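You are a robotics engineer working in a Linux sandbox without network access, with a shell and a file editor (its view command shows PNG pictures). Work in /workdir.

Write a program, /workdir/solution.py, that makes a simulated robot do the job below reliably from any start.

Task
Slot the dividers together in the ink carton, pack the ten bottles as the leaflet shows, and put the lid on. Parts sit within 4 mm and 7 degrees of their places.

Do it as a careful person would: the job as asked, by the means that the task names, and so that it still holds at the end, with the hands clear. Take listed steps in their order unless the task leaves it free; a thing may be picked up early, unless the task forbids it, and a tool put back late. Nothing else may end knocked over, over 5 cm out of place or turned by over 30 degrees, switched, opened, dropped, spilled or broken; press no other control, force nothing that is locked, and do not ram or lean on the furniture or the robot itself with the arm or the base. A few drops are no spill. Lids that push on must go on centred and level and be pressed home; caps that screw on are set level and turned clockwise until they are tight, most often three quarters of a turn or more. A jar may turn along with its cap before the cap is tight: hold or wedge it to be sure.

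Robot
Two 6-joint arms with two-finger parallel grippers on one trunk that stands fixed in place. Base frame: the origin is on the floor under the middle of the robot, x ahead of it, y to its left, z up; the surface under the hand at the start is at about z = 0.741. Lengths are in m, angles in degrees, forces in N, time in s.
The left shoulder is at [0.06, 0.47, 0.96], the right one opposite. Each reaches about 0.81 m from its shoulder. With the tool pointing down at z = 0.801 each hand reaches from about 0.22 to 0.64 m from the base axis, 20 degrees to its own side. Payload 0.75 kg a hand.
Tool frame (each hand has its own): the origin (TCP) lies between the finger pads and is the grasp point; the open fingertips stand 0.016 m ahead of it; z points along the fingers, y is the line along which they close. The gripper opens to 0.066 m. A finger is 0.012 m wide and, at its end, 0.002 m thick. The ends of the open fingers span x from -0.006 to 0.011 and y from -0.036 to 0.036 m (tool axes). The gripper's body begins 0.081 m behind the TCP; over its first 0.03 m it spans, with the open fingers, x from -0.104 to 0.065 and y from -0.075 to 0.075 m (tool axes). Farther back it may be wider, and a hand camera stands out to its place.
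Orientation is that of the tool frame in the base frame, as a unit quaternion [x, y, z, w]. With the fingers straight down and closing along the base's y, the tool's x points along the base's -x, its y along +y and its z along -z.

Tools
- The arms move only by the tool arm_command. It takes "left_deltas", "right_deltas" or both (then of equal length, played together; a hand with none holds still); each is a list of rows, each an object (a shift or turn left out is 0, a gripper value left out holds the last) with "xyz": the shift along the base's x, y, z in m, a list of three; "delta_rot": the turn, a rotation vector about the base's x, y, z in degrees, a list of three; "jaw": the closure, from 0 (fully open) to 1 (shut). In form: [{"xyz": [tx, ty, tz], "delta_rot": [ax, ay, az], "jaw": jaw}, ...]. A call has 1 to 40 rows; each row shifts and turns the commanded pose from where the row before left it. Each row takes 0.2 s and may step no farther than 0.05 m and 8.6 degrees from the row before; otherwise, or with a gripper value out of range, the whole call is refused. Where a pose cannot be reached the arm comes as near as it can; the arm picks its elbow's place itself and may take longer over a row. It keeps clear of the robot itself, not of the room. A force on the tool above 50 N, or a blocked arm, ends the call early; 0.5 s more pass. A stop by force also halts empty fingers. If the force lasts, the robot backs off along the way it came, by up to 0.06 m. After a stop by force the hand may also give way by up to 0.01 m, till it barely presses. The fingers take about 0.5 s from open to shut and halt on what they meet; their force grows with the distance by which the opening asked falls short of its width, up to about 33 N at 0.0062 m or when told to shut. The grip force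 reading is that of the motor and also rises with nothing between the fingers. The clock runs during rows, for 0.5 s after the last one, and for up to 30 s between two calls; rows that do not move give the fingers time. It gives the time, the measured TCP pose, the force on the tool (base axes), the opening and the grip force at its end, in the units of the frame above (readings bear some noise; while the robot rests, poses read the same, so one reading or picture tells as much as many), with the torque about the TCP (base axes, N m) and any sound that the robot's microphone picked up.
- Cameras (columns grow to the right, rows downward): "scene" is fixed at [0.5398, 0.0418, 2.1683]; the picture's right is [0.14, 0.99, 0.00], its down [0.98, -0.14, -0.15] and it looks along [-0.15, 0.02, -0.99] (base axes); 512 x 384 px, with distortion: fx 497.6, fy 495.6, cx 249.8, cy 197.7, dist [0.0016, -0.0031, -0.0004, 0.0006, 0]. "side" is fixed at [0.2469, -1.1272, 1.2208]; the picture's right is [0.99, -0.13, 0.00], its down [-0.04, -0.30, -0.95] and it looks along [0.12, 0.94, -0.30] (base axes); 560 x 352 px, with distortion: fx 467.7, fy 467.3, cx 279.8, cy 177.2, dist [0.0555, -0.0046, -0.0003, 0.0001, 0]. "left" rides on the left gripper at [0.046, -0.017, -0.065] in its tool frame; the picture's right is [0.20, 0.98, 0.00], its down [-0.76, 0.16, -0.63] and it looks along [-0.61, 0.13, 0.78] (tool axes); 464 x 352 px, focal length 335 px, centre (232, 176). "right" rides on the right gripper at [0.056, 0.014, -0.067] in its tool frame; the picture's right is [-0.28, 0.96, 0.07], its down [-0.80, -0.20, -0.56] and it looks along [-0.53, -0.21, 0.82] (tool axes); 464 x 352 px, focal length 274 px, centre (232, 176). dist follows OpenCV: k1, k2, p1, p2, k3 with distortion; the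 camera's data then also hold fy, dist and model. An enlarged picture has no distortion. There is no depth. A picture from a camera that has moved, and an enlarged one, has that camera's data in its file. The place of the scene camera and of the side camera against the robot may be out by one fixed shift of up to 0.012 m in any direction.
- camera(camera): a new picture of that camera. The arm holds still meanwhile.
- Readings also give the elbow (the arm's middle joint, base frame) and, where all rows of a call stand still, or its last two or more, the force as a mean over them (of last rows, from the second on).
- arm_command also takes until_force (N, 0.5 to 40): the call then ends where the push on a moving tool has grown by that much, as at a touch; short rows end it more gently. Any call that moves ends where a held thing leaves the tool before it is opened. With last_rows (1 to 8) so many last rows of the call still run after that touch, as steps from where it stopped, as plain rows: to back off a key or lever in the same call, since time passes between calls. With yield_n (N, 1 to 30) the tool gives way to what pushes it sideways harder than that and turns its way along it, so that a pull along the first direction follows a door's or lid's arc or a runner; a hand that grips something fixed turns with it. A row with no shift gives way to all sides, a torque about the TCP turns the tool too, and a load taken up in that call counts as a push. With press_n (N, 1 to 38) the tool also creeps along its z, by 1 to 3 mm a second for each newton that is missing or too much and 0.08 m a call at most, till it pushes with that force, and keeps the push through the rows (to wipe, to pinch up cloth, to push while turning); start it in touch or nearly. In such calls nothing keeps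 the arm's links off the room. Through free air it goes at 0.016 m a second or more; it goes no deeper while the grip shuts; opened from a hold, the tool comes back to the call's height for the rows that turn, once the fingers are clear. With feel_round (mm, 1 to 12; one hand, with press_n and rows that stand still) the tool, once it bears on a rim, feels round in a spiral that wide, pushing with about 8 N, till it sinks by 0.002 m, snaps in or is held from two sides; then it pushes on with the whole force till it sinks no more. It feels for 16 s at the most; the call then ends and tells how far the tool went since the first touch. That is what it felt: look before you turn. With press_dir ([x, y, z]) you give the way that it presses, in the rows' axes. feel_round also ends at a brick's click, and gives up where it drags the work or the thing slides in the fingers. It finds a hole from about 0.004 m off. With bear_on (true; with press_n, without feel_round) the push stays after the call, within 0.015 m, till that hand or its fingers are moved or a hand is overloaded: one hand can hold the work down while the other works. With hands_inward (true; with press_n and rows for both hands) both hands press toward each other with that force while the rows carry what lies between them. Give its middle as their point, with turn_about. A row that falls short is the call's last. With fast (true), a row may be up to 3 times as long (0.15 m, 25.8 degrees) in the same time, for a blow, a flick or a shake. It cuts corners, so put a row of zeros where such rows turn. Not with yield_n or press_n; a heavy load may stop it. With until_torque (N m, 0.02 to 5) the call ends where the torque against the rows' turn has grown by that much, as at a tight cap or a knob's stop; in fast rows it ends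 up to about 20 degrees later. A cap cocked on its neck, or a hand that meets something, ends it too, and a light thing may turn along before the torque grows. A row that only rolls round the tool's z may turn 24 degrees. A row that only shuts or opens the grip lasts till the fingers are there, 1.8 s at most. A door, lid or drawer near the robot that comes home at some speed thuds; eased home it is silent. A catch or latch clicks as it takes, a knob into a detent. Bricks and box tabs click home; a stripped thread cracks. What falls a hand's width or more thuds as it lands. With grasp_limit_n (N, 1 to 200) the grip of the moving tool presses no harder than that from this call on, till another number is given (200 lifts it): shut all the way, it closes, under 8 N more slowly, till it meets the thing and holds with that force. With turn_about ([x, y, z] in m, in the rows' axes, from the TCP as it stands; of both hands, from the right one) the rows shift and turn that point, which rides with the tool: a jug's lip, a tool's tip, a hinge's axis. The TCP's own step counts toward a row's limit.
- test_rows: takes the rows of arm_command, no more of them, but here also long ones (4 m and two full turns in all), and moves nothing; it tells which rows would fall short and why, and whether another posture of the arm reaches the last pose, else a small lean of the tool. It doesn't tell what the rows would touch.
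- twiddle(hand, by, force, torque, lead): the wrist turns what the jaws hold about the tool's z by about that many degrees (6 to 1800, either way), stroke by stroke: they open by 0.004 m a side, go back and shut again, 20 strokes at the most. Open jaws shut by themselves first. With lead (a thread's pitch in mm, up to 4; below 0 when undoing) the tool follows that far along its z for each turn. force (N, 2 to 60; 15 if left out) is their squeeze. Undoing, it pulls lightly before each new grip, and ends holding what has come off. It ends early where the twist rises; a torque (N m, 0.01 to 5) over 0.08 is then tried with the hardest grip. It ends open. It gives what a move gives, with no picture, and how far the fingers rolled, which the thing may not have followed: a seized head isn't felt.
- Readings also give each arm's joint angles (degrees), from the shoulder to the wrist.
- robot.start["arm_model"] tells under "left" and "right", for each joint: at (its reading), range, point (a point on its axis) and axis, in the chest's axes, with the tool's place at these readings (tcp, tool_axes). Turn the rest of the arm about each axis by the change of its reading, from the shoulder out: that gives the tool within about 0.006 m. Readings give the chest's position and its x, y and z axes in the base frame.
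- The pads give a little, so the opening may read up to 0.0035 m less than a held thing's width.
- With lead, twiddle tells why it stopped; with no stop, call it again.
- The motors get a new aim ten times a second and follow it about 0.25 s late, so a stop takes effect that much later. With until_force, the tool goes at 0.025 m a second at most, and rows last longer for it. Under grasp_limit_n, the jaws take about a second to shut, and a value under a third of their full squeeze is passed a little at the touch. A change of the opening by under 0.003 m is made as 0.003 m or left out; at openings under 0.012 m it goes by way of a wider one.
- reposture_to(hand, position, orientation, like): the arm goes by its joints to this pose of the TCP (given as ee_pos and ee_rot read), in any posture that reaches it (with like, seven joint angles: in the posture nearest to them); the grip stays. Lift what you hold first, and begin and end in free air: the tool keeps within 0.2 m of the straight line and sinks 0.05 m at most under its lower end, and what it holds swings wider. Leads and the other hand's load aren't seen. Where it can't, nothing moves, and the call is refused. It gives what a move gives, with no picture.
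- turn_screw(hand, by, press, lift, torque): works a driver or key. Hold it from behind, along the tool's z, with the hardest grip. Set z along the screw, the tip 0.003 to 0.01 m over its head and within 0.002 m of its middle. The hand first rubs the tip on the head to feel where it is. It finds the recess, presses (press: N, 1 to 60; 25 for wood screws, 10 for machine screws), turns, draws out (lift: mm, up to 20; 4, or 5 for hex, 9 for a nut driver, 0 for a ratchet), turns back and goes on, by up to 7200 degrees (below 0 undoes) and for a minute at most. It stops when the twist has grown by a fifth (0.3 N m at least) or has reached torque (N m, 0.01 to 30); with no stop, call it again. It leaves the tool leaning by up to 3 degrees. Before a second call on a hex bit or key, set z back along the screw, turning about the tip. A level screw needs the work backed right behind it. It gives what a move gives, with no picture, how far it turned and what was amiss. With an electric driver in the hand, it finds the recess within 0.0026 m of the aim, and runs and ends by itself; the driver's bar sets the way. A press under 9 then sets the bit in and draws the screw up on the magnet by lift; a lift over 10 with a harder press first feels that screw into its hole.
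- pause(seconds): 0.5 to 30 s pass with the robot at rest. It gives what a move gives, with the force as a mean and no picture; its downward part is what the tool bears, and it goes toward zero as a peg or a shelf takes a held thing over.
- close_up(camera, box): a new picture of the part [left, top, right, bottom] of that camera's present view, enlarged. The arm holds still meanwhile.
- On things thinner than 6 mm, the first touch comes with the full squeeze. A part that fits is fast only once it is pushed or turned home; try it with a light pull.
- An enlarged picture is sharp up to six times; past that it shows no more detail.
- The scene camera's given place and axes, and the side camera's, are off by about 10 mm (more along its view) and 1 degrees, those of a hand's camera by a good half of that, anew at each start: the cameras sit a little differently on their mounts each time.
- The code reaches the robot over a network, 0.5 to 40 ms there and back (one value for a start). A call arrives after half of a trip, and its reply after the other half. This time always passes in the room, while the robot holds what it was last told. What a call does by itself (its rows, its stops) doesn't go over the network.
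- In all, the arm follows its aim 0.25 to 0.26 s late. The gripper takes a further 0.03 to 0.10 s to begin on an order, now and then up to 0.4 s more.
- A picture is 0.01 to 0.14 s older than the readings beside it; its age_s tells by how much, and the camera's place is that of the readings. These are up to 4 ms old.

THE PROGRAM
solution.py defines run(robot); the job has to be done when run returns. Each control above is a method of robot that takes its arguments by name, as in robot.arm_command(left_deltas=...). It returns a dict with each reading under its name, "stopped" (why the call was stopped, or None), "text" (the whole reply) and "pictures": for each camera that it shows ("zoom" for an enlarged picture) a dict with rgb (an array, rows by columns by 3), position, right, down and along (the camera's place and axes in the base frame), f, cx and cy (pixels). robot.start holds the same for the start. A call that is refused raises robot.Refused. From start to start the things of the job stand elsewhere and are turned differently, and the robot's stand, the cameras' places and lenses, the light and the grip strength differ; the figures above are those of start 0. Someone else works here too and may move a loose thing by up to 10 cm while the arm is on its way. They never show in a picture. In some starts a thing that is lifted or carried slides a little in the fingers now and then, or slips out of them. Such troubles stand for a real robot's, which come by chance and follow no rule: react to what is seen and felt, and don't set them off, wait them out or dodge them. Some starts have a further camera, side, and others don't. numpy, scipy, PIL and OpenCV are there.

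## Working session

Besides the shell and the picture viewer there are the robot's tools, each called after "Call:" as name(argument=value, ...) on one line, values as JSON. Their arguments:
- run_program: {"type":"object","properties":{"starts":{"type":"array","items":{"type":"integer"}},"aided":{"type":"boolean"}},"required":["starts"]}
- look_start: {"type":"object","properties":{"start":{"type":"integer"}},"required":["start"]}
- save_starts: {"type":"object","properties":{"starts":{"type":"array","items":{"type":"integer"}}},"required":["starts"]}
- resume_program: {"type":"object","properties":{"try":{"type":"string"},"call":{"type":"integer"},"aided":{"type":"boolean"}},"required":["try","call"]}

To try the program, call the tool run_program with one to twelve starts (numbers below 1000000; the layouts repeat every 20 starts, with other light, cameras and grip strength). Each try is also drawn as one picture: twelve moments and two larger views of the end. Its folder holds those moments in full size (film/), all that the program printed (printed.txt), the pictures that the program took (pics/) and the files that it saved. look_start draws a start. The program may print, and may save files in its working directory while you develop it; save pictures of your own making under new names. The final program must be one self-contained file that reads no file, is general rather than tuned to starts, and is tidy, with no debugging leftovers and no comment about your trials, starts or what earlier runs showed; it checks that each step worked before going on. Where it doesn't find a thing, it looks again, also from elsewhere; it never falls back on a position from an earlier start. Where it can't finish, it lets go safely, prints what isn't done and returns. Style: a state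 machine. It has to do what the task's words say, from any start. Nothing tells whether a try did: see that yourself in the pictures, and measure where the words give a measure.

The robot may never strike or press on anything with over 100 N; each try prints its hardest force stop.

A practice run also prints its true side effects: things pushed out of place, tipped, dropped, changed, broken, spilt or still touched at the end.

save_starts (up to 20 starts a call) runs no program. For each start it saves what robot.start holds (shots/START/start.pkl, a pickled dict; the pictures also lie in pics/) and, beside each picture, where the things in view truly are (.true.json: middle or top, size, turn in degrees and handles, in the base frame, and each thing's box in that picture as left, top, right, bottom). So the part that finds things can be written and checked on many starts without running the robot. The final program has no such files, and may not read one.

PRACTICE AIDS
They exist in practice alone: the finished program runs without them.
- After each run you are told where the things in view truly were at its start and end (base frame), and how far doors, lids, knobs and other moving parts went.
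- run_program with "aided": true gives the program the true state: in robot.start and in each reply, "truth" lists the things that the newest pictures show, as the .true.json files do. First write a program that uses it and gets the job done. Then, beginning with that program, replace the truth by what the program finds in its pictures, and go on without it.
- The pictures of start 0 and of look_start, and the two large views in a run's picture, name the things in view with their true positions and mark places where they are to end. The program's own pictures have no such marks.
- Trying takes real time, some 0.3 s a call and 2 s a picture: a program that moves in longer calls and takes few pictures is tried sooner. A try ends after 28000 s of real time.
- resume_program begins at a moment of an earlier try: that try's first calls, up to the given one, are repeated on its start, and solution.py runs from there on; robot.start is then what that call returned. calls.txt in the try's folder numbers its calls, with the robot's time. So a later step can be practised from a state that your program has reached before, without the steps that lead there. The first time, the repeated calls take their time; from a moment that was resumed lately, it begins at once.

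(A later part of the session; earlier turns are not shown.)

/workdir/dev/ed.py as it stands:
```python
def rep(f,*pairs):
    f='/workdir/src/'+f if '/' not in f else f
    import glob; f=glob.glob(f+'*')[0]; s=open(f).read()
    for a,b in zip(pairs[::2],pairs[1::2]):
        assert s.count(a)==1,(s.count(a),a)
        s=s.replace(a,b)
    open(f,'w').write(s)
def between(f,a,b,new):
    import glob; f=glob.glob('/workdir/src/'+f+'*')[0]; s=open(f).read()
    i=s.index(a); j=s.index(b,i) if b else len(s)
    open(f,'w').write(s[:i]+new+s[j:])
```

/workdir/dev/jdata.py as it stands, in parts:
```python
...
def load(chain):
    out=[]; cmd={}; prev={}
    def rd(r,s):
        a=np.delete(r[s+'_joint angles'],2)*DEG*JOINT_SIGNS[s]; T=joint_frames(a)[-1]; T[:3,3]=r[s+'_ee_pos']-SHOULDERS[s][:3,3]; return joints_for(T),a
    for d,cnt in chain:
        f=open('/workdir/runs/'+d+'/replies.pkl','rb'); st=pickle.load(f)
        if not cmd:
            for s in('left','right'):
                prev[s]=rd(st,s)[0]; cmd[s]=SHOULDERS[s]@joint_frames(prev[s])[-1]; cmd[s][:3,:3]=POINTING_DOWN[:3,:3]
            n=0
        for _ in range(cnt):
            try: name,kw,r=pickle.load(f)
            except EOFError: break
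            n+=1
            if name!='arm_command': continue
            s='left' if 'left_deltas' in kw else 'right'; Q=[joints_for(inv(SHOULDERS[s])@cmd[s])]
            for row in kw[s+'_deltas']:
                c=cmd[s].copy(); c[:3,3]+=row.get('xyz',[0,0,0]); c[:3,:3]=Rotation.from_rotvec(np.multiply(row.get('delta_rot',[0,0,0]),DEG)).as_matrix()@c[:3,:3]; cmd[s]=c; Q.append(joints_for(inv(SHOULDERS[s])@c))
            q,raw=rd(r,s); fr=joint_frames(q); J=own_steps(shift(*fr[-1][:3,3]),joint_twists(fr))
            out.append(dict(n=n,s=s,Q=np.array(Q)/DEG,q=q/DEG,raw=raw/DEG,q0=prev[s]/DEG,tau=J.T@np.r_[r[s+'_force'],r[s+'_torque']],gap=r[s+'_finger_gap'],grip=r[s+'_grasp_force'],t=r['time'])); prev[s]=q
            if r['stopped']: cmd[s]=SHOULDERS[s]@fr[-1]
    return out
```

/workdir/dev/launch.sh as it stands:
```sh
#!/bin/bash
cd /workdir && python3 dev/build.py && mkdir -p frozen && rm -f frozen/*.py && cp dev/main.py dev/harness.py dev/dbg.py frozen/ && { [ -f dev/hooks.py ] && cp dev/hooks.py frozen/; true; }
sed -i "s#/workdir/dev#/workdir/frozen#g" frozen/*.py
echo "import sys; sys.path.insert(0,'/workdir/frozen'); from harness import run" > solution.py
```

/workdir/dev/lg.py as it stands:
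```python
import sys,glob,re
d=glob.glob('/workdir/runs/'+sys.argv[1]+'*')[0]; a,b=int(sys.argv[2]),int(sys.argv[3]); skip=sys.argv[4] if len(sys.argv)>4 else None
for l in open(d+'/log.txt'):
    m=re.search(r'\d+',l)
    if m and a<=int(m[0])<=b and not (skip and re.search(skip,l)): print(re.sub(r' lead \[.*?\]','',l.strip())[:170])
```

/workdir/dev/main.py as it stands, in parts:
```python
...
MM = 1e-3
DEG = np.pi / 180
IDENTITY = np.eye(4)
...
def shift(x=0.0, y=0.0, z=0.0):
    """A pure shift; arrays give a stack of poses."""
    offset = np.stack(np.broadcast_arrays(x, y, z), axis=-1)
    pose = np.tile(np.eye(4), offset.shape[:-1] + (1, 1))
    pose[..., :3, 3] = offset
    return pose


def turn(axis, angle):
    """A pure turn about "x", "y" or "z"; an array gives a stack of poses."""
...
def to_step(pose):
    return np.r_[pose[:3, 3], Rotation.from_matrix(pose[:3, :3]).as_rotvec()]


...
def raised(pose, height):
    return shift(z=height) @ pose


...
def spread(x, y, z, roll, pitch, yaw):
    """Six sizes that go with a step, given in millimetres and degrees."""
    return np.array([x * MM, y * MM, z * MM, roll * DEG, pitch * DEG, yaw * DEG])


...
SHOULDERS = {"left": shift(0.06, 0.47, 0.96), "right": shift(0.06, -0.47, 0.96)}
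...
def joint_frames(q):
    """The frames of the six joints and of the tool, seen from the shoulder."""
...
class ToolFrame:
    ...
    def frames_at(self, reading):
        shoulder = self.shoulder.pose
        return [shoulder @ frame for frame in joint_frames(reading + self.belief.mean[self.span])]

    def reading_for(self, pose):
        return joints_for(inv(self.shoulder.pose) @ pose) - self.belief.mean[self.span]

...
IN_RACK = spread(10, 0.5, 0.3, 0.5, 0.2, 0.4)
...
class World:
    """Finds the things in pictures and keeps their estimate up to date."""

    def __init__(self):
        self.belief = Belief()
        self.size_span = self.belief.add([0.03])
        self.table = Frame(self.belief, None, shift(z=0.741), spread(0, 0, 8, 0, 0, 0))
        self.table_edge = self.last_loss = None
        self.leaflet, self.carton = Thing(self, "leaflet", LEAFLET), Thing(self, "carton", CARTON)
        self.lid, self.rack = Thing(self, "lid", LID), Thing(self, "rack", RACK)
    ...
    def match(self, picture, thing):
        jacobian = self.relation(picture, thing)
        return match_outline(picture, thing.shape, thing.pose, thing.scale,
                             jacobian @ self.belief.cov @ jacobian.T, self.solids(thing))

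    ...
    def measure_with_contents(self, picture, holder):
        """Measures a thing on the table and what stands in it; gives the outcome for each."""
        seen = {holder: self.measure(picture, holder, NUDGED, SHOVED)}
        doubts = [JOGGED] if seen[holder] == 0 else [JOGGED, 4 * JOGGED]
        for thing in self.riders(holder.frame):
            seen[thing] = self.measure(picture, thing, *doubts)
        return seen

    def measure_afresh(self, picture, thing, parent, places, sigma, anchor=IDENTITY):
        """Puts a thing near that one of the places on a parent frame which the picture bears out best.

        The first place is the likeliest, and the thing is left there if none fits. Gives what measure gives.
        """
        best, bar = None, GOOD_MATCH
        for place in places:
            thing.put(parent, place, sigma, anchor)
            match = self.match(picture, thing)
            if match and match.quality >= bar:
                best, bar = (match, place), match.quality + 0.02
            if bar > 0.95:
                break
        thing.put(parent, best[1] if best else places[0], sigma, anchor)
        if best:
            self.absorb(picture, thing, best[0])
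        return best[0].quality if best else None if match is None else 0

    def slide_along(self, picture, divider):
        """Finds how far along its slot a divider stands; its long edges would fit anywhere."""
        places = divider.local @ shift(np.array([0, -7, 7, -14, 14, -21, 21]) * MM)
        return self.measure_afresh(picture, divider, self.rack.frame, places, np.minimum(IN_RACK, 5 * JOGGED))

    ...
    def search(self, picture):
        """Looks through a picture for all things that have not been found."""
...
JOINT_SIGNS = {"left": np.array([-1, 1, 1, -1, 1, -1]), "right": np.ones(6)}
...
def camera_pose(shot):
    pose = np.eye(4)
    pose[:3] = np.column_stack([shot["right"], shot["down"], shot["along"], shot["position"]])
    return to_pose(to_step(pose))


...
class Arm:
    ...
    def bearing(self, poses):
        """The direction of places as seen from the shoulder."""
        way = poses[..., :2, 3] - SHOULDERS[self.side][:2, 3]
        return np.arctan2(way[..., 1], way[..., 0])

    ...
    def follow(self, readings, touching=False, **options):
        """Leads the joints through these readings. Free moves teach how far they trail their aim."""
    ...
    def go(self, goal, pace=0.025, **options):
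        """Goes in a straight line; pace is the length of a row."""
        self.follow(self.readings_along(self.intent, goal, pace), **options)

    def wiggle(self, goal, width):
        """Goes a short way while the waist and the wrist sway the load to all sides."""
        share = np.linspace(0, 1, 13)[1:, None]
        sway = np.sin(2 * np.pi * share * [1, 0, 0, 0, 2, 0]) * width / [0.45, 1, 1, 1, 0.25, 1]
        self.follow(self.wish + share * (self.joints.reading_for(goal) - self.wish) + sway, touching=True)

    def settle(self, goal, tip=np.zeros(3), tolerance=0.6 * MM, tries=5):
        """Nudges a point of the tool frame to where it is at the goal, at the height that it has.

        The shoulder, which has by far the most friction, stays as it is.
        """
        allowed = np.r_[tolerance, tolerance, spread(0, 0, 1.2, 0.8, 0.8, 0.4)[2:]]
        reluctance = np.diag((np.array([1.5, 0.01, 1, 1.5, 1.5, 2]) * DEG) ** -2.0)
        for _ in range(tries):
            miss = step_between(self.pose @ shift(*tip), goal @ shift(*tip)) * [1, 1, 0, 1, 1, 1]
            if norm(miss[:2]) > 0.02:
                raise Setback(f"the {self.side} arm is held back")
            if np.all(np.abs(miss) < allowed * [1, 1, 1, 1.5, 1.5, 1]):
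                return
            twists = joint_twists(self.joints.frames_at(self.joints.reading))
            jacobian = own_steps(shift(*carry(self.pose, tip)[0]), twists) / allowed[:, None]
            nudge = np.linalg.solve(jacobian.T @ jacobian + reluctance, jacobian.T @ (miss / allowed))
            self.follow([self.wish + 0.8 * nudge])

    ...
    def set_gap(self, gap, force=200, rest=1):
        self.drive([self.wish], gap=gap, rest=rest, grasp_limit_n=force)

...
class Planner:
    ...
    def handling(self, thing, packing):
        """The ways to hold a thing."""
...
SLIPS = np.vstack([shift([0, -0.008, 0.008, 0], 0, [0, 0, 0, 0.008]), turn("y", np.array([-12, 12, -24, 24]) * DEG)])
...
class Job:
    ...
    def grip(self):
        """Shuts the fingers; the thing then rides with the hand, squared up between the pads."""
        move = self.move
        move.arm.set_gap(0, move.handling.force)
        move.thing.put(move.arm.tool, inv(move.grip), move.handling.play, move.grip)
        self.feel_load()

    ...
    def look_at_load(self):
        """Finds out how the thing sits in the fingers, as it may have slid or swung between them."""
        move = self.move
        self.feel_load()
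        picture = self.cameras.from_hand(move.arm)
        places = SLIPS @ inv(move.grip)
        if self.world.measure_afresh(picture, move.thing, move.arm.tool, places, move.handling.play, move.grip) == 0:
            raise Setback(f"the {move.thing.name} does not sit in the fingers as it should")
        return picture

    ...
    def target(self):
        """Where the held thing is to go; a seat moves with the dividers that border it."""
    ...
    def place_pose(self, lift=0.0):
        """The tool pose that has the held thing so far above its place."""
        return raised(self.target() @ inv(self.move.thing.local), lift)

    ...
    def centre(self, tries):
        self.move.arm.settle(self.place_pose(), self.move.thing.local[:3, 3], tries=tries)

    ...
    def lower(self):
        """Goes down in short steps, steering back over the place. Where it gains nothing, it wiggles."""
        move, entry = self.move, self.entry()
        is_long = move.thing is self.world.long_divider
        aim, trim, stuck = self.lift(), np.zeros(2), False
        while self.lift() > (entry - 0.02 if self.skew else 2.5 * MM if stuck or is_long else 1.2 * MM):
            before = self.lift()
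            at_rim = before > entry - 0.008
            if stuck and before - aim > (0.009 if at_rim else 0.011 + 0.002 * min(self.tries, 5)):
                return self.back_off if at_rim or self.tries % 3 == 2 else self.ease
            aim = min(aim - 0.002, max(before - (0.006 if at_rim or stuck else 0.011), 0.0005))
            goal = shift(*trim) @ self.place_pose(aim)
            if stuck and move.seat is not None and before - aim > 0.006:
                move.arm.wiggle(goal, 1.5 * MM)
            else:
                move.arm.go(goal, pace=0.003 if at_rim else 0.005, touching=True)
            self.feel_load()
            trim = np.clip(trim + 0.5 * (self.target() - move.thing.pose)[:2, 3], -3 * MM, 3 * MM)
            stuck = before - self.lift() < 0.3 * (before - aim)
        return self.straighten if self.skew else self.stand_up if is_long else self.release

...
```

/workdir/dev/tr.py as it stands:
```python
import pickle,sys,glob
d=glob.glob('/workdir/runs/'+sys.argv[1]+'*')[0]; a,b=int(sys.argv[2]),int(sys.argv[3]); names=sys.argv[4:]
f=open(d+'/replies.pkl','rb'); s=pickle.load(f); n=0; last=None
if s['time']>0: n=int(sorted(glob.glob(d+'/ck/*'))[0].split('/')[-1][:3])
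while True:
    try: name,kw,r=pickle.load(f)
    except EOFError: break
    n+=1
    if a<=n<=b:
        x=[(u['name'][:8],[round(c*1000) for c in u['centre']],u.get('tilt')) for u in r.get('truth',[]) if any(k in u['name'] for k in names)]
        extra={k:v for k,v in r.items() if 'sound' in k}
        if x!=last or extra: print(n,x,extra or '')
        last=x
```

```bash
cd /workdir/dev && cat > sum.py <<'E'
import glob,sys,re,collections
for d in sorted(sum([glob.glob('/workdir/runs/'+a+'*') for a in sys.argv[1:] if a!='-f'],[])):
    L=open(d+'/log.txt').read().split('\n'); out=[]
    for l in L:
        m=re.match(r'(\d+) t\d+ CHOOSE\w*>(inspect|steady) (\w)\w+ (\w+).* cost (\S+) .*-> (\w+)',l)
        if m: out.append('%s:%s.%s%s%s'%(m[1],m[3],m[4][:4],'~' if m[6]=='table' else '','(alone)' if 'FIRST_SHORT>insp' in l else ''))
        elif out:
            for k,c in (('BACK_OFF','B'),('STAND_UP>lower','S'),('Setback','!'),(' EASE>','E'),('PUT_BACK','P'),('INSPECT>choose','M')):
                if k in l: out[-1]+=c
    print('==',d.split('/')[-1],[l for l in L if l[:1].isdigit()][-1][:26],' '.join(o for o in out if re.search(r'[~BS!EPM(]',o))[:420]); F=collections.defaultdict(list)
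    for l in L:
        if 'FAIL' in l and int(l.split()[1])>45: F[' '.join(l.split(' q')[0].split()[2:])].append(int(l.split()[1]))
    if '-f' in sys.argv: print('  fails',{k:v[:6]+([len(v)*-1] if len(v)>6 else []) for k,v in F.items()})
E
python3 sum.py 024 -f; grep -hE "STRAIGHTEN|STAND_UP|PULL" ../runs/024_*/log.txt | cut -c1-140; n=$(grep "CHOOSE.* lid" ../runs/024_start206/log.txt | cut -d' ' -f1); python3 lg.py 024_start206 $n 999 'mv|bottle|divider|rack' | cut -c1-130
```

```text
== 024_start204 662 t846 FINISH>report  41:r.blue~ 62:l.cart~ 95:l.longSSS
  fails {'rack': [97], 'long divider': [130]}
== 024_start206 601 t796 FINISH>report  42:l.cart~ 68:l.longS 520:r.red~
  fails {}
95 t198 PULL_RACK>choose 
125 t229 STRAIGHTEN>lower est [-0.4 -1.1 37.9 0 0.1 0.2] true-est [-0.1 0.2 0.2] tilt 1
137 t241 STAND_UP>lower est [0.3 -0.3 10.8 -0.3 -0.2 0] true-est [-0.2 0.1 0.3] tilt 1
149 t254 STAND_UP>lower est [1.6 0.8 11.7 0 -0.3 0.3] true-est [-1.8 0.6 0.4] tilt 1
160 t264 STAND_UP>lower est [-0.6 0.6 12.9 0.4 0.1 0.3] true-est [-0.4 0.1 0.3] tilt 1
164 t268 STAND_UP>release est [0.7 -0.5 0 -0.4 0.1 0.3] true-est [0.1 -0.2 0.1] tilt 0
70 t165 PULL_RACK>grasp 
99 t191 STRAIGHTEN>lower est [1.9 1.1 44 0.2 -0.1 0] true-est [-1.8 0 1.1] tilt 1
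110 t202 STAND_UP>lower est [0.4 -0.1 12.4 0 -0.3 -0.1] true-est [0.8 0.1 0.7] tilt 1
113 t206 STAND_UP>release est [1.2 0.6 -0.1 -0.7 -0.4 -0.3] true-est [-2 0.1 0.2] tilt 1
see 568 carton q0.87 n335 [-0.3 -0.3 0 0 0 0.1] sd [0.1 0.1 0.2 0.1 0.1 0.1]
568 t732 VERIFY>choose est [0.6 0 1.6 0 0.2 0] true-est [-0.5 1 -1.3] tilt 0
568 t732 CHOOSE>inspect left lid cost 6.5 at [727.4 342] -> seat [0 0 0] q [-65.1 45.3 64.6 22.7 83 11.5] tilt 28
see 572 lid q0.89 n357 [-0.3 0.3 0.1 0 0 0] sd [0.2 0.1 0.2 0.1 0.1 0.1]
572 t748 INSPECT>grasp
577 t753 GRASP>take_up
579 t755 TAKE_UP>carry
580 t760 CARRY>align
see 581 lid q0.87 n107 [7.5 0.4 -1.1 -0.2 0.2 -0.2] sd [4.1 0.2 0.3 0.2 0.5 0.2]
see 584 carton q0.62 n472 [0.4 0.9 0 0 0 -0.1] sd [0.3 0.2 0.3 0.1 0.1 0.1]
see 584 lid q0.80 n297 [-7 -0.1 0.7 0.3 -0.1 0] sd [0.5 0.6 0.6 0.3 0.3 0.2]
see 586 lid q0.85 n127 [-0.8 0 -0.6 -0.3 0 0] sd [4.1 0.1 0.2 0.1 0.5 0.2]
see 588 carton q0.65 n226 [-0.5 0.3 0 0 0 -0.1] sd [0.3 0.2 0.4 0.1 0.1 0.1]
see 588 lid q0.71 n256 [0.1 0.4 0.1 0.1 0.1 0.1] sd [0.5 0.6 0.9 0.3 0.3 0.2]
591 t780 ALIGN>lower est [0 -0.3 19.6 0.1 0.1 -0.1]
594 t783 LOWER>release est [-1.2 -0.1 0.8 -0.2 0.3 0]
599 t789 RELEASE>verify
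see 600 lid q0.90 n318 [1.3 0.5 1.3 -0.2 0 0.3] sd [0.3 0.2 0.3 0.2 0.3 0.2]
600 t789 VERIFY>choose est [1.1 0.4 1.2 -0.2 0 0.3]
600 t789 CHOOSE>finish
601 t796 FINISH>report
PRINT 601 The carton is packed and its lid is on.
```

```bash
cd /workdir/dev && python3 lg.py 024_start204 126 164 'bottle|lid|rack|short' | grep -vE "gap 1\.[0-9].*" | cut -c1-120; python3 lg.py 024_start204 126 164 see | grep -B2 -E "gap 13" | cut -c1-100;  python3 tr.py 024_start204 126 164 long | tr '\n' ' ' | sed "s/'long div', //g"; python3 lg.py 024_start204 96 100 'mv|bottle' | cut -c1-100
```

```text
128 t232 LOWER>stand_up est [0.6 0.1 1.6 0.4 0.1 -0.2] true-est [0.2 -0.4 0.5] tilt 1
mv 129 l [376.4 22.7 785.8] off [0.4 1.6 -1.2 -0.1 0 -0.2] ++-+-+ gap 13.4 F [-2 3.5 3.5]
see 130 carton q0.92 n79 [0.1 0 -0.3 0 0 -0.1] sd [2.7 0.1 0.1 0.1 0.1 0.2]
see 130 long divider q0.31 n376 [0 0 0 0 0 0] sd [2.8 1 1 5 0.5 0.5] FAIL
see 133 long divider q0.78 n147 [-3.2 -0.1 -0.2 -0.1 1.5 0] sd [0.7 0.1 1 0.1 0.8 0.2]
137 t241 STAND_UP>lower est [0.3 -0.3 10.8 -0.3 -0.2 0] true-est [-0.2 0.1 0.3] tilt 1
140 t246 LOWER>stand_up est [-0.9 0.1 0.8 -0.7 0.3 -0.1] true-est [-0.1 0.1 0.4] tilt 1
mv 141 l [374.3 24.4 787.1] off [0.1 -1.9 4.2 -0.7 0 0] +-+-+- gap 13.4 F [8 -13.8 -4.6]
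see 142 carton q0.93 n86 [0 -0.6 0 0 0 -0.1] sd [3 0.1 0.1 0.1 0.1 0.2]
see 142 long divider q0.74 n334 [-0.1 0.5 0.3 -6.1 -0.1 0] sd [0.5 0.3 0.4 0.3 0.3 0.1]
see 145 long divider q0.80 n147 [-3.6 0 -1.4 0 2.1 0.1] sd [0.8 0.1 0.9 0.1 0.9 0.2]
149 t254 STAND_UP>lower est [1.6 0.8 11.7 0 -0.3 0.3] true-est [-1.8 0.6 0.4] tilt 1
151 t256 LOWER>stand_up est [0.9 -2.6 1.7 -1 0 -0.1] true-est [-1.9 0.3 0.4] tilt 1
mv 152 l [376.5 22 789.8] off [2.7 -2.7 3.4 -0.9 -0.4 -0.2] +-+--- gap 13.4 F [6.6 -10.1 -5.9]
see 153 carton q0.94 n85 [0 -0.7 0 0 0 0.1] sd [1.9 0.1 0.1 0.1 0.1 0.2]
see 153 long divider q0.73 n131 [0.5 0 0.4 6.1 0.1 0] sd [0.7 0.3 0.9 0.3 0.5 0.2]
see 156 long divider q0.82 n148 [-3.1 -0.1 -3.5 -0.1 2.5 0.1] sd [0.8 0.1 1 0.1 0.9 0.2]
160 t264 STAND_UP>lower est [-0.6 0.6 12.9 0.4 0.1 0.3] true-est [-0.4 0.1 0.3] tilt 1
162 t266 LOWER>stand_up est [0.3 -1 1 -0.4 -0.1 -0.3] true-est [0.6 0.3 0.1] tilt 1
mv 163 l [375.5 22.1 790.9] off [1.6 -1.4 1.2 -0.2 -0.3 0] +-++-- gap 13.4 F [9.3 -14.2 -4.8]
see 164 carton q0.93 n90 [0 -0.3 0 0 0 -0.6] sd [1.9 0.1 0.1 0.1 0.1 0.2]
see 164 long divider q0.78 n316 [0 0.4 0 0 0.3 0.2] sd [0.6 0.3 0.5 0.3 0.3 0.1]
164 t268 STAND_UP>release est [0.7 -0.5 0 -0.4 0.1 0.3] true-est [0.1 -0.2 0.1] tilt 0
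mv 128 l [375.4 23.8 786.3] off [-0.6 2.7 -0.6 0.3 0.3 -0.2] ++-+-+ gap 1.4 F [-8.4 10.8 4]
128 t232 LOWER>stand_up est [0.6 0.1 1.6 0.4 0.1 -0.2] true-est [0.2 -0.4 0.5] tilt 1
mv 129 l [376.4 22.7 785.8] off [0.4 1.6 -1.2 -0.1 0 -0.2] ++-+-+ gap 13.4 F [-2 3.5 3.5]
--
mv 140 l [374 24.2 787.1] off [-0.2 -2.1 4.2 -0.8 -0.1 -0.1] +-+-+- gap 1.4 F [7.6 -13.7 -5.1]
140 t246 LOWER>stand_up est [-0.9 0.1 0.8 -0.7 0.3 -0.1] true-est [-0.1 0.1 0.4] tilt 1
mv 141 l [374.3 24.4 787.1] off [0.1 -1.9 4.2 -0.7 0 0] +-+-+- gap 13.4 F [8 -13.8 -4.6]
--
mv 151 l [376.6 22.2 789.4] off [2.8 -2.5 3 -0.9 -0.4 -0.1] +-+--- gap 1.4 F [10.8 -17.2 -5.5]
151 t256 LOWER>stand_up est [0.9 -2.6 1.7 -1 0 -0.1] true-est [-1.9 0.3 0.4] tilt 1
mv 152 l [376.5 22 789.8] off [2.7 -2.7 3.4 -0.9 -0.4 -0.2] +-+--- gap 13.4 F [6.6 -10.1 -5.9]
--
mv 162 l [375.3 21.8 790.8] off [1.4 -1.7 1.1 -0.3 -0.3 -0.3] +-++-- gap 1.4 F [9.9 -17.2 -3.9]
162 t266 LOWER>stand_up est [0.3 -1 1 -0.4 -0.1 -0.3] true-est [0.6 0.3 0.1] tilt 1
mv 163 l [375.5 22.1 790.9] off [1.6 -1.4 1.2 -0.2 -0.3 0] +-++-- gap 13.4 F [9.3 -14.2 -4.8]
126 [([363, 16, 788], 1)]  127 [([364, 17, 775], 1)]  128 [([366, 14, 764], 1)]  129 [([368, 11, 761], 9)]  131 [([366, 13, 762], 1)]  132 [([363, 16, 786], 1)]  134 [([364, 17, 775], 1)]  135 [([364, 17, 772], 1)]  136 [([365, 15, 772], 1)]  137 [([365, 14, 773], 1)]  138 [([366, 11, 767], 1)]  139 [([366, 13, 766], 1)]  140 [([364, 14, 763], 1)]  141 [([363, 17, 761], 6)]  143 [([364, 14, 762], 0)]  144 [([363, 10, 789], 1)]  146 [([364, 11, 778], 1)]  147 [([363, 15, 775], 1)]  148 [([364, 15, 774], 1)]  149 [([366, 15, 774], 1)]  150 [([368, 11, 766], 1)]  151 [([367, 12, 764], 1)]  152 [([369, 9, 762], 4)]  154 [([368, 12, 762], 1)]  155 [([368, 10, 786], 2)]  157 [([370, 10, 781], 1)]  158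 [([367, 13, 779], 1)]  159 [([364, 15, 778], 1)]  160 [([365, 13, 775], 1)]  161 [([367, 11, 766], 1)]  162 [([367, 13, 763], 1)]  163 [([367, 13, 762], 0)]  see 97 rack q0.43 n99 [0 0 0 0 0 0] sd [5.1 5.2 0.3 0.1 0.1 2.5] FAIL
see 97 long divider q0.59 n490 [-5 0.4 0 0.4 0 -0.4] sd [0.4 0.2 0.4 0.3 0.2 0.1]
see 97 short divider q0.90 n87 [2.2 2.7 0.2 -0.5 -0.1 0.1] sd [0.3 0.5 0.4 0.4 0.2 0.4]
see 97 short divider q0.97 n95 [1.5 2 0 -0.4 -0.1 1.5] sd [0.6 0.5 0.4 0.5 0.2 0.2]
see 97 short divider q0.95 n161 [2.1 1.3 0 -0.3 0 1.3] sd [0.3 0.3 0.3 0.3 0.2 0.1]
see 97 long divider q0.65 n383 [2.3 0.2 -0.2 0.2 -0.1 0] sd [0.3 0.2 0.4 0.2 0.2 0.1]
97 t199 INSPECT>grasp
```

```bash
cd /workdir/dev && export OMP_NUM_THREADS=1 && cat > j4.py <<'E'
from jdata import *
np.set_printoptions(precision=2,suppress=True,linewidth=200,floatmode='fixed',sign=' ')
M=load([('024_start204',170)])
p=None
for m in M:
    if 124<=m['n']<=163 and p is not None:
        print(m['n'],' | '.join('%5.2f %5.2f %5.2f'%(m['Q'][-1,j]-m['Q'][0,j],m['q'][j]-m['q0'][j],m['tau'][j]) for j in (0,1,2,4)))
    p=m
print(m['q'])
E
python3 j4.py
```

```text
124  0.21 -0.02 -0.21 | -0.04  0.04 -0.40 |  0.02 -0.17 -3.56 |  0.34  0.23 -2.89
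125  0.03  0.04 -0.14 | -0.00 -0.22 -0.28 |  0.02  0.40 -4.55 |  0.32 -0.18 -3.91
126  0.02  0.02 -0.33 |  3.03  0.14 -2.06 |  1.63  2.20 -1.60 | -2.05 -2.34 -0.35
127  0.02  0.13 -0.27 |  1.35  1.69  1.62 | -0.81 -0.73  4.91 | -1.20 -0.26  3.73
128 -0.04 -0.02 -0.52 |  1.49  1.44  0.44 | -0.36 -0.45  3.44 | -1.13 -1.29  2.97
129  0.00 -0.01  0.20 |  0.00 -0.01 -0.96 |  0.00  0.13  0.55 |  0.00 -0.62  1.06
131  0.00  0.00  0.30 |  0.00  0.03  0.93 |  0.00 -0.06  3.45 |  0.00  0.13  2.47
132  0.11  0.13 -0.32 | -5.41 -3.03 -0.49 |  1.25  0.87 -4.88 |  2.66  2.25 -4.14
134 -0.52 -0.40 -0.07 |  3.53  1.10 -2.76 |  0.37  0.10 -2.09 | -1.77 -1.00 -0.44
135 -0.06 -0.04  0.52 |  0.00  0.33 -0.77 | -0.03 -0.10  0.59 | -0.45 -0.04  0.95
136 -0.04 -0.04  0.44 |  0.00 -0.04  0.69 | -0.69  0.12  3.70 | -0.53 -0.77  3.05
137 -0.02 -0.04  0.16 |  0.00  0.01  1.53 | -0.01 -0.12  4.51 | -0.05  0.01  3.35
138  0.04  0.02 -0.32 |  1.18  0.65 -0.16 | -0.18 -0.16  2.29 | -0.71 -0.99  2.21
139  0.23  0.03 -0.60 | -2.73 -0.09 -0.38 |  1.39  0.48 -4.21 | -0.57 -0.29 -3.35
140  0.03  0.06 -0.69 |  0.01 -0.11 -0.10 |  0.40  0.87 -3.75 |  0.03 -0.77 -3.27
141  0.00  0.04 -0.53 |  0.00  0.08 -0.43 |  0.00 -0.15 -3.99 |  0.00  0.18 -3.34
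143  0.00 -0.01  0.53 |  0.00 -0.01 -2.38 |  0.00  0.02 -4.42 |  0.00 -0.01 -2.88
144  0.25  0.20 -0.49 | -1.89 -1.44  4.20 | -2.76 -2.74  2.58 |  4.01  4.48  0.26
146 -0.75 -0.67  0.17 |  3.28  0.47 -2.40 |  1.21  1.16 -2.00 | -1.83 -2.03 -0.54
147  0.31  0.07 -0.08 | -0.00  0.31  0.14 |  0.01  0.19  2.43 |  0.82  0.61  1.93
148  0.08  0.10 -0.59 |  0.00 -0.05  1.40 | -0.02  0.22  4.25 | -0.92 -0.37  3.22
149 -0.01 -0.00 -0.54 |  0.00  0.12  0.97 | -0.02 -0.17  4.32 | -0.40 -0.25  3.49
150 -0.03  0.10 -0.13 |  1.25  0.79 -1.67 |  0.04 -0.00 -1.08 | -1.20 -1.69 -0.07
151 -0.02 -0.01 -0.30 | -2.81 -0.11 -0.20 |  0.86  0.74 -4.62 | -0.63 -0.73 -3.76
152  0.00  0.01 -0.12 |  0.00 -0.01  0.99 |  0.00 -0.06 -2.35 |  0.00  0.07 -2.57
154  0.00 -0.01  0.12 |  0.00 -0.15 -3.03 |  0.00  0.30 -5.67 |  0.00 -0.35 -3.49
155  0.63  0.69  0.48 | -1.53 -1.27  3.73 | -2.76 -2.51  1.93 |  4.20  4.27 -0.14
157 -1.00 -0.75  0.39 |  3.17  0.41 -2.70 |  1.04  0.21 -2.02 | -1.44 -0.92 -0.44
158 -0.17 -0.36  0.12 | -0.00  0.11 -2.07 |  0.02  0.12 -1.74 |  1.38  0.78 -0.76
159  0.03  0.05  0.49 |  0.11  0.21  0.39 |  0.01  0.01  2.32 |  0.15  0.68  1.76
160  0.22  0.01 -0.57 |  0.21  0.36 -1.10 | -0.02 -0.12 -0.14 | -0.95 -0.64  0.50
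161  0.02  0.03 -0.49 |  0.71  0.82 -2.42 |  0.87  0.20 -1.80 | -2.00 -1.82 -0.38
162 -0.00 -0.02 -0.70 | -2.71 -0.18 -0.98 |  0.71  0.97 -4.87 | -0.56 -0.80 -3.69
163  0.00  0.00 -0.09 |  0.00 -0.04  0.03 |  0.00  0.07 -3.71 |  0.00 -0.02 -3.10
[  66.46   30.72   87.40  -11.11   57.79 -136.04]
```

```bash
cd /workdir/dev && export OMP_NUM_THREADS=1 && cat > j5.py <<'E'
from jdata import *
np.set_printoptions(precision=2,suppress=True,linewidth=200,floatmode='fixed',sign=' ')
f=open('/workdir/runs/024_start204/replies.pkl','rb'); st=pickle.load(f); E=[];Z=[]; last=None; n=0
def fk(r,s):
    a=np.delete(r[s+'_joint angles'],2)*DEG*JOINT_SIGNS[s]; return SHOULDERS[s]@joint_frames(a)[-1]
def ee(r,s):
    T=np.eye(4); T[:3,:3]=Rotation.from_quat(r[s+'_ee_rot']).as_matrix(); T[:3,3]=r[s+'_ee_pos']; return T
for n in range(1,660):
    name,kw,r=pickle.load(f)
    if name=='arm_command':
        if 'left_deltas' in kw and last and all(norm(x.get('xyz',[0]))<1e-6 for x in kw['left_deltas']): Z.append(np.subtract(r['left_joint angles'],last['left_joint angles']))
        last=r
        if n in(128,129): print(r['text'][:420])
    elif kw.get('camera')=='left' and last:
        C=camera_pose(r['pictures']['zoom']); E.append(np.r_[to_step(inv(fk(last,'left'))@C),to_step(inv(ee(last,'left'))@C),to_step(inv(ee(last,'left'))@fk(last,'left'))]/np.tile(spread(1,1,1,1,1,1),3))
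print(np.std(E,0).reshape(3,6)); print(np.std(Z,0),len(Z))
E
python3 j5.py
```

```text
time: 232.3
left_ee_pos: [0.3671, 0.0123, 0.7849]
left_ee_rot: [-0.241, 0.97, -0.002, 0.011]
left_force: [-8.4, 10.8, 4.0]
left_torque: [0.2, 0.17, 0.01]
left_finger_gap: 0.0014
left_grasp_force: 29.0
left_joint angles: [56.6, 51.5, 0.0, 61.2, -1.2, 66.6, 84.9]
left_elbow: [0.2102, 0.2429, 1.1]
right_ee_pos: [0.2078, -0.685, 1.0351]
right_ee_rot: [0.452, 0.892, -0.024, -0.016]
right_force: [4.5, -6.5, 0.9]
right_torq
time: 234.4
left_ee_pos: [0.3681, 0.0112, 0.7844]
left_ee_rot: [-0.24, 0.971, -0.006, 0.014]
left_force: [-2.0, 3.5, 3.5]
left_mean force: [-3.07, 4.66, 3.1]
left_torque: [0.18, 0.21, 0.04]
left_finger_gap: 0.0134
left_grasp_force: 0.1
left_joint angles: [56.6, 51.5, 0.0, 61.2, -1.3, 66.1, 84.9]
left_elbow: [0.2102, 0.2429, 1.1]
right_ee_pos: [0.2078, -0.685, 1.0351]
right_ee_rot: [0.452, 0.892, -0.024, -0.016]
right
[[ 0.24  0.22  0.27  0.05  0.05  0.05]
 [ 0.18  0.19  0.13  0.05  0.06  0.04]
 [ 0.24  0.26  0.26  0.06  0.06  0.07]]
[ 0.07  0.08  0.00  0.10  0.21  0.15  0.27] 25
```

```bash
cd /workdir/dev && python3 - <<'E'
from ed import *
rep('40','places, sigma, anchor=IDENTITY):','places, margin, sigma, anchor=IDENTITY):','match.quality + 0.02','match.quality + margin',
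'''        The first place is the likeliest, and the thing is left there if none fits. Gives what measure gives.
''','''        A later place must do better by the margin. If none fits, the thing is left at the first.
        Gives what measure gives.
''','places, np.minimum(IN_RACK','places, 0.02, np.minimum(IN_RACK')
rep('70','''        places = SLIPS @ inv(move.grip)
        if self.world.measure_afresh(picture, move.thing, move.arm.tool, places, move.handling.play, move.grip) == 0:
''','''        if self.world.measure_afresh(picture, move.thing, move.arm.tool, SLIPS @ inv(move.grip), 0.08,
                                     move.handling.play, move.grip) == 0:
''','''            goal = shift(*trim) @ self.place_pose(aim)
''','''            goal = move.arm.swayed(self.place_pose(aim), trim)
''','trim + 0.5 * (self.target() - move.thing.pose)[:2, 3], -3 * MM, 3 * MM)','trim + 0.4 * (self.target() - move.thing.pose)[:2, 3], -2.5 * MM, 2.5 * MM)')
between('50','    def wiggle(self','    def settle(self','''    def swayed(self, pose, offset):
        """The pose in which the waist and the wrist, which have little friction, shift a load by a level offset."""
        out, aside = turn("z", -self.bearing(pose))[:2, :2] @ offset
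        radius = norm((pose - SHOULDERS[self.side])[:2, 3])
        return self.joints.frames_at(self.joints.reading_for(pose) + [aside / radius, 0, 0, 0, -out / 0.25, 0])[-1]

    def wiggle(self, goal, width=1.5 * MM):
        """Goes to a pose that is near, while the load is swayed to all sides."""
        poses = [self.swayed(goal, width * np.sin([2 * phase, phase])) for phase in np.linspace(0, 2 * np.pi, 13)]
        self.follow(self.joints.reading_for(np.array(poses)), touching=True)

''')
rep('70','move.arm.wiggle(goal, 1.5 * MM)','move.arm.wiggle(goal)','arm.wiggle(goal, 1.5 * MM)','arm.wiggle(goal)')
E
cat > hooks.py <<'E'
from dbg import *
def hook(job,P):
    def exp():
        m=job.move; arm=m.arm; R=job.robot; res={k:[] for k in 'ABC'}
        tilt=lambda: [u['tilt'] for u in R.truth if 'long' in u['name']][0]
        for k in range(42):
            v='ABC'[k%3]
            if v in 'BC': arm.set_gap(0,1,rest=3)
            if v=='C': arm.go(raised(arm.intent,-.004),pace=.002,touching=True)
            g=arm.gap
            arm.set_gap(.014,1 if v!='A' else 200,rest=6); res[v].append(tilt()); P('TRIAL',v,g*1000,arm.gap*1000,tilt())
            job.grip(); arm.go(job.place_pose(0.025), pace=0.01, touching=True, rest=1)
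            job.world.measure_with_contents(job.look_at_load(),job.world.carton)
            arm.go(job.place_pose(0.014), pace=0.005); job.centre(2); job.lower()
        print(res); return None
    job.stand_up=exp
E
./launch.sh
```

```text
2138 lines
```

Call:
resume_program(try="024_start204", call=128, aided=true)

```text
start 204: the program ran to its end; ended at 240 s after 7 calls; force stops 0; side effects: ic long is still touched; picture: runs/025_start204/film.png
truly, at the start (base frame, m): ink carton middle [0.466, 0.138, 0.761], turned 83.0 degrees; long divider middle [0.372, 0.425, 0.765], turned -98.0 degrees; short divider middle [0.237, 0.447, 0.765], turned -99.0 degrees; short divider middle [0.271, 0.441, 0.765], turned 81.0 degrees; short divider middle [0.304, 0.436, 0.765], turned 81.0 degrees; short divider middle [0.338, 0.431, 0.765], turned 81.0 degrees; ink bottle middle [0.285, 0.203, 0.771], turned 129.0 degrees; ink bottle middle [0.589, -0.183, 0.771], turned 160.0 degrees; ink bottle middle [0.425, -0.05, 0.771], turned 33.0 degrees; ink bottle middle [0.491, -0.237, 0.771], turned -37.0 degrees; ink bottle middle [0.505, -0.186, 0.771], turned 60.0 degrees; ink bottle middle [0.327, 0.089, 0.771], turned -109.0 degrees; ink bottle middle [0.404, -0.371, 0.771], turned 117.0 degrees; ink bottle middle [0.378, -0.204, 0.771], turned 103.0 degrees; ink bottle middle [0.319, -0.038, 0.771], turned -171.0 degrees; ink bottle middle [0.527, -0.047, 0.771], turned 86.0 degrees
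truly, at the end (base frame, m): ink carton middle [0.365, 0.014, 0.761], turned -151.0 degrees; long divider middle [0.367, 0.012, 0.773], turned 29.0 degrees; short divider middle [0.259, 0.442, 0.765], turned -98.0 degrees; short divider middle [0.293, 0.437, 0.765], turned 82.0 degrees; short divider middle [0.326, 0.432, 0.765], turned 82.0 degrees; short divider middle [0.36, 0.427, 0.765], turned 82.0 degrees; ink bottle middle [0.285, 0.203, 0.771], turned 129.0 degrees; ink bottle middle [0.589, -0.183, 0.771], turned 160.0 degrees; ink bottle middle [0.425, -0.05, 0.771], turned 33.0 degrees; ink bottle middle [0.491, -0.237, 0.771], turned -37.0 degrees; ink bottle middle [0.505, -0.186, 0.771], turned 60.0 degrees; ink bottle middle [0.324, 0.094, 0.771], turned -109.0 degrees; ink bottle middle [0.404, -0.371, 0.771], turned 117.0 degrees; ink bottle middle [0.378, -0.204, 0.771], turned 103.0 degrees; ink bottle middle [0.289, -0.155, 0.771], turned -170.0 degrees; ink bottle middle [0.527, -0.047, 0.771], turned 86.0 degrees
resumed /workdir/runs/024_start204/ck/128_232.3_stand_up.pkl
le "/workdir/frozen/harness.py", line 86, in <lambda>
    wrap(Job,name,aft,lambda s,name=name: keep and save(s,R,name,keep))
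                                                   ~~~~^^^^^^^^^^^^^^^
  File "/workdir/frozen/harness.py", line 36, in save
    with open(f,'wb') as h: pickle.dump((R.n,state,[R.last.get(s+'_ee_pos') for s in('left','right')],vars(R).get('origin')),h); Pk(h).dump(job)
                                                                                                                                 ~~~~~~~~~~^^^^^
AttributeError: Can't get local object 'hook.<locals>.exp'

packed 0 cpu 0
```

```bash
cd /workdir && ls && ls dev runs | head -100 && cat dev/hooks.py && cat dev/launch.sh && wc -l src/*
```

```text
dev
frozen
mont.py
pics
runs
shots
solution.py
src
src_023
start0
v
dev:
__pycache__
al.py
arm1.py
build.py
ck.py
dbg.py
e1.py
e2.py
ed.py
exp_aided1.py
harness.py
held_data.py
hooks.py
j2.py
j3.py
j4.py
j5.py
jdata.py
kin0.py
launch.sh
lg.py
main.py
moved.py
sum.py
surveys.py
t2.py
t3.py
t_cal.py
t_cal2.py
t_detect.py
t_dims.py
t_f0.py
t_f1.py
t_f2.py
t_held2.py
t_ik.py
t_keep.py
t_rack.py
t_slide.py
t_sv.py
tr.py

runs:
002_start0
003_start13
004_start0
005_start0
005_start3
006_start0
006_start113
006_start22
006_start47
007_start22
007_start47
008_start47
009_start47
010_start100
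010_start101
010_start102
010_start103
010_start105
010_start108
010_start109
010_start111
010_start114
010_start116
010_start117
010_start119
011_start47
012_start101
012_start114
012_start126
012_start47
013_start101
014_start101
015_start101
016_start101
017_start101
018_start101
019_start102
019_start113
020_start102
020_start103
020_start113
021_start113
022_start113
023_start200
023_start204
023_start205
023_start206
023_start207
023_start208
023_start209
023_start210
023_start211
023_start212
023_start213
023_start214
024_start204
from dbg import *
def hook(job,P):
    def exp():
        m=job.move; arm=m.arm; R=job.robot; res={k:[] for k in 'ABC'}
        tilt=lambda: [u['tilt'] for u in R.truth if 'long' in u['name']][0]
        for k in range(42):
            v='ABC'[k%3]
            if v in 'BC': arm.set_gap(0,1,rest=3)
            if v=='C': arm.go(raised(arm.intent,-.004),pace=.002,touching=True)
            g=arm.gap
            arm.set_gap(.014,1 if v!='A' else 200,rest=6); res[v].append(tilt()); P('TRIAL',v,g*1000,arm.gap*1000,tilt())
            job.grip(); arm.go(job.place_pose(0.025), pace=0.01, touching=True, rest=1)
            job.world.measure_with_contents(job.look_at_load(),job.world.carton)
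            arm.go(job.place_pose(0.014), pace=0.005); job.centre(2); job.lower()
        print(res); return None
    job.stand_up=exp
#!/bin/bash
cd /workdir && python3 dev/build.py && mkdir -p frozen && rm -f frozen/*.py && cp dev/main.py dev/harness.py dev/dbg.py frozen/ && { [ -f dev/hooks.py ] && cp dev/hooks.py frozen/; true; }
sed -i "s#/workdir/dev#/workdir/frozen#g" frozen/*.py
echo "import sys; sys.path.insert(0,'/workdir/frozen'); from harness import run" > solution.py
   255 src/10_base.py
   253 src/20_shapes.py
   222 src/30_vision.py
   359 src/40_world.py
   325 src/50_arm.py
   206 src/60_plan.py
   517 src/70_job.py
  2137 total
```

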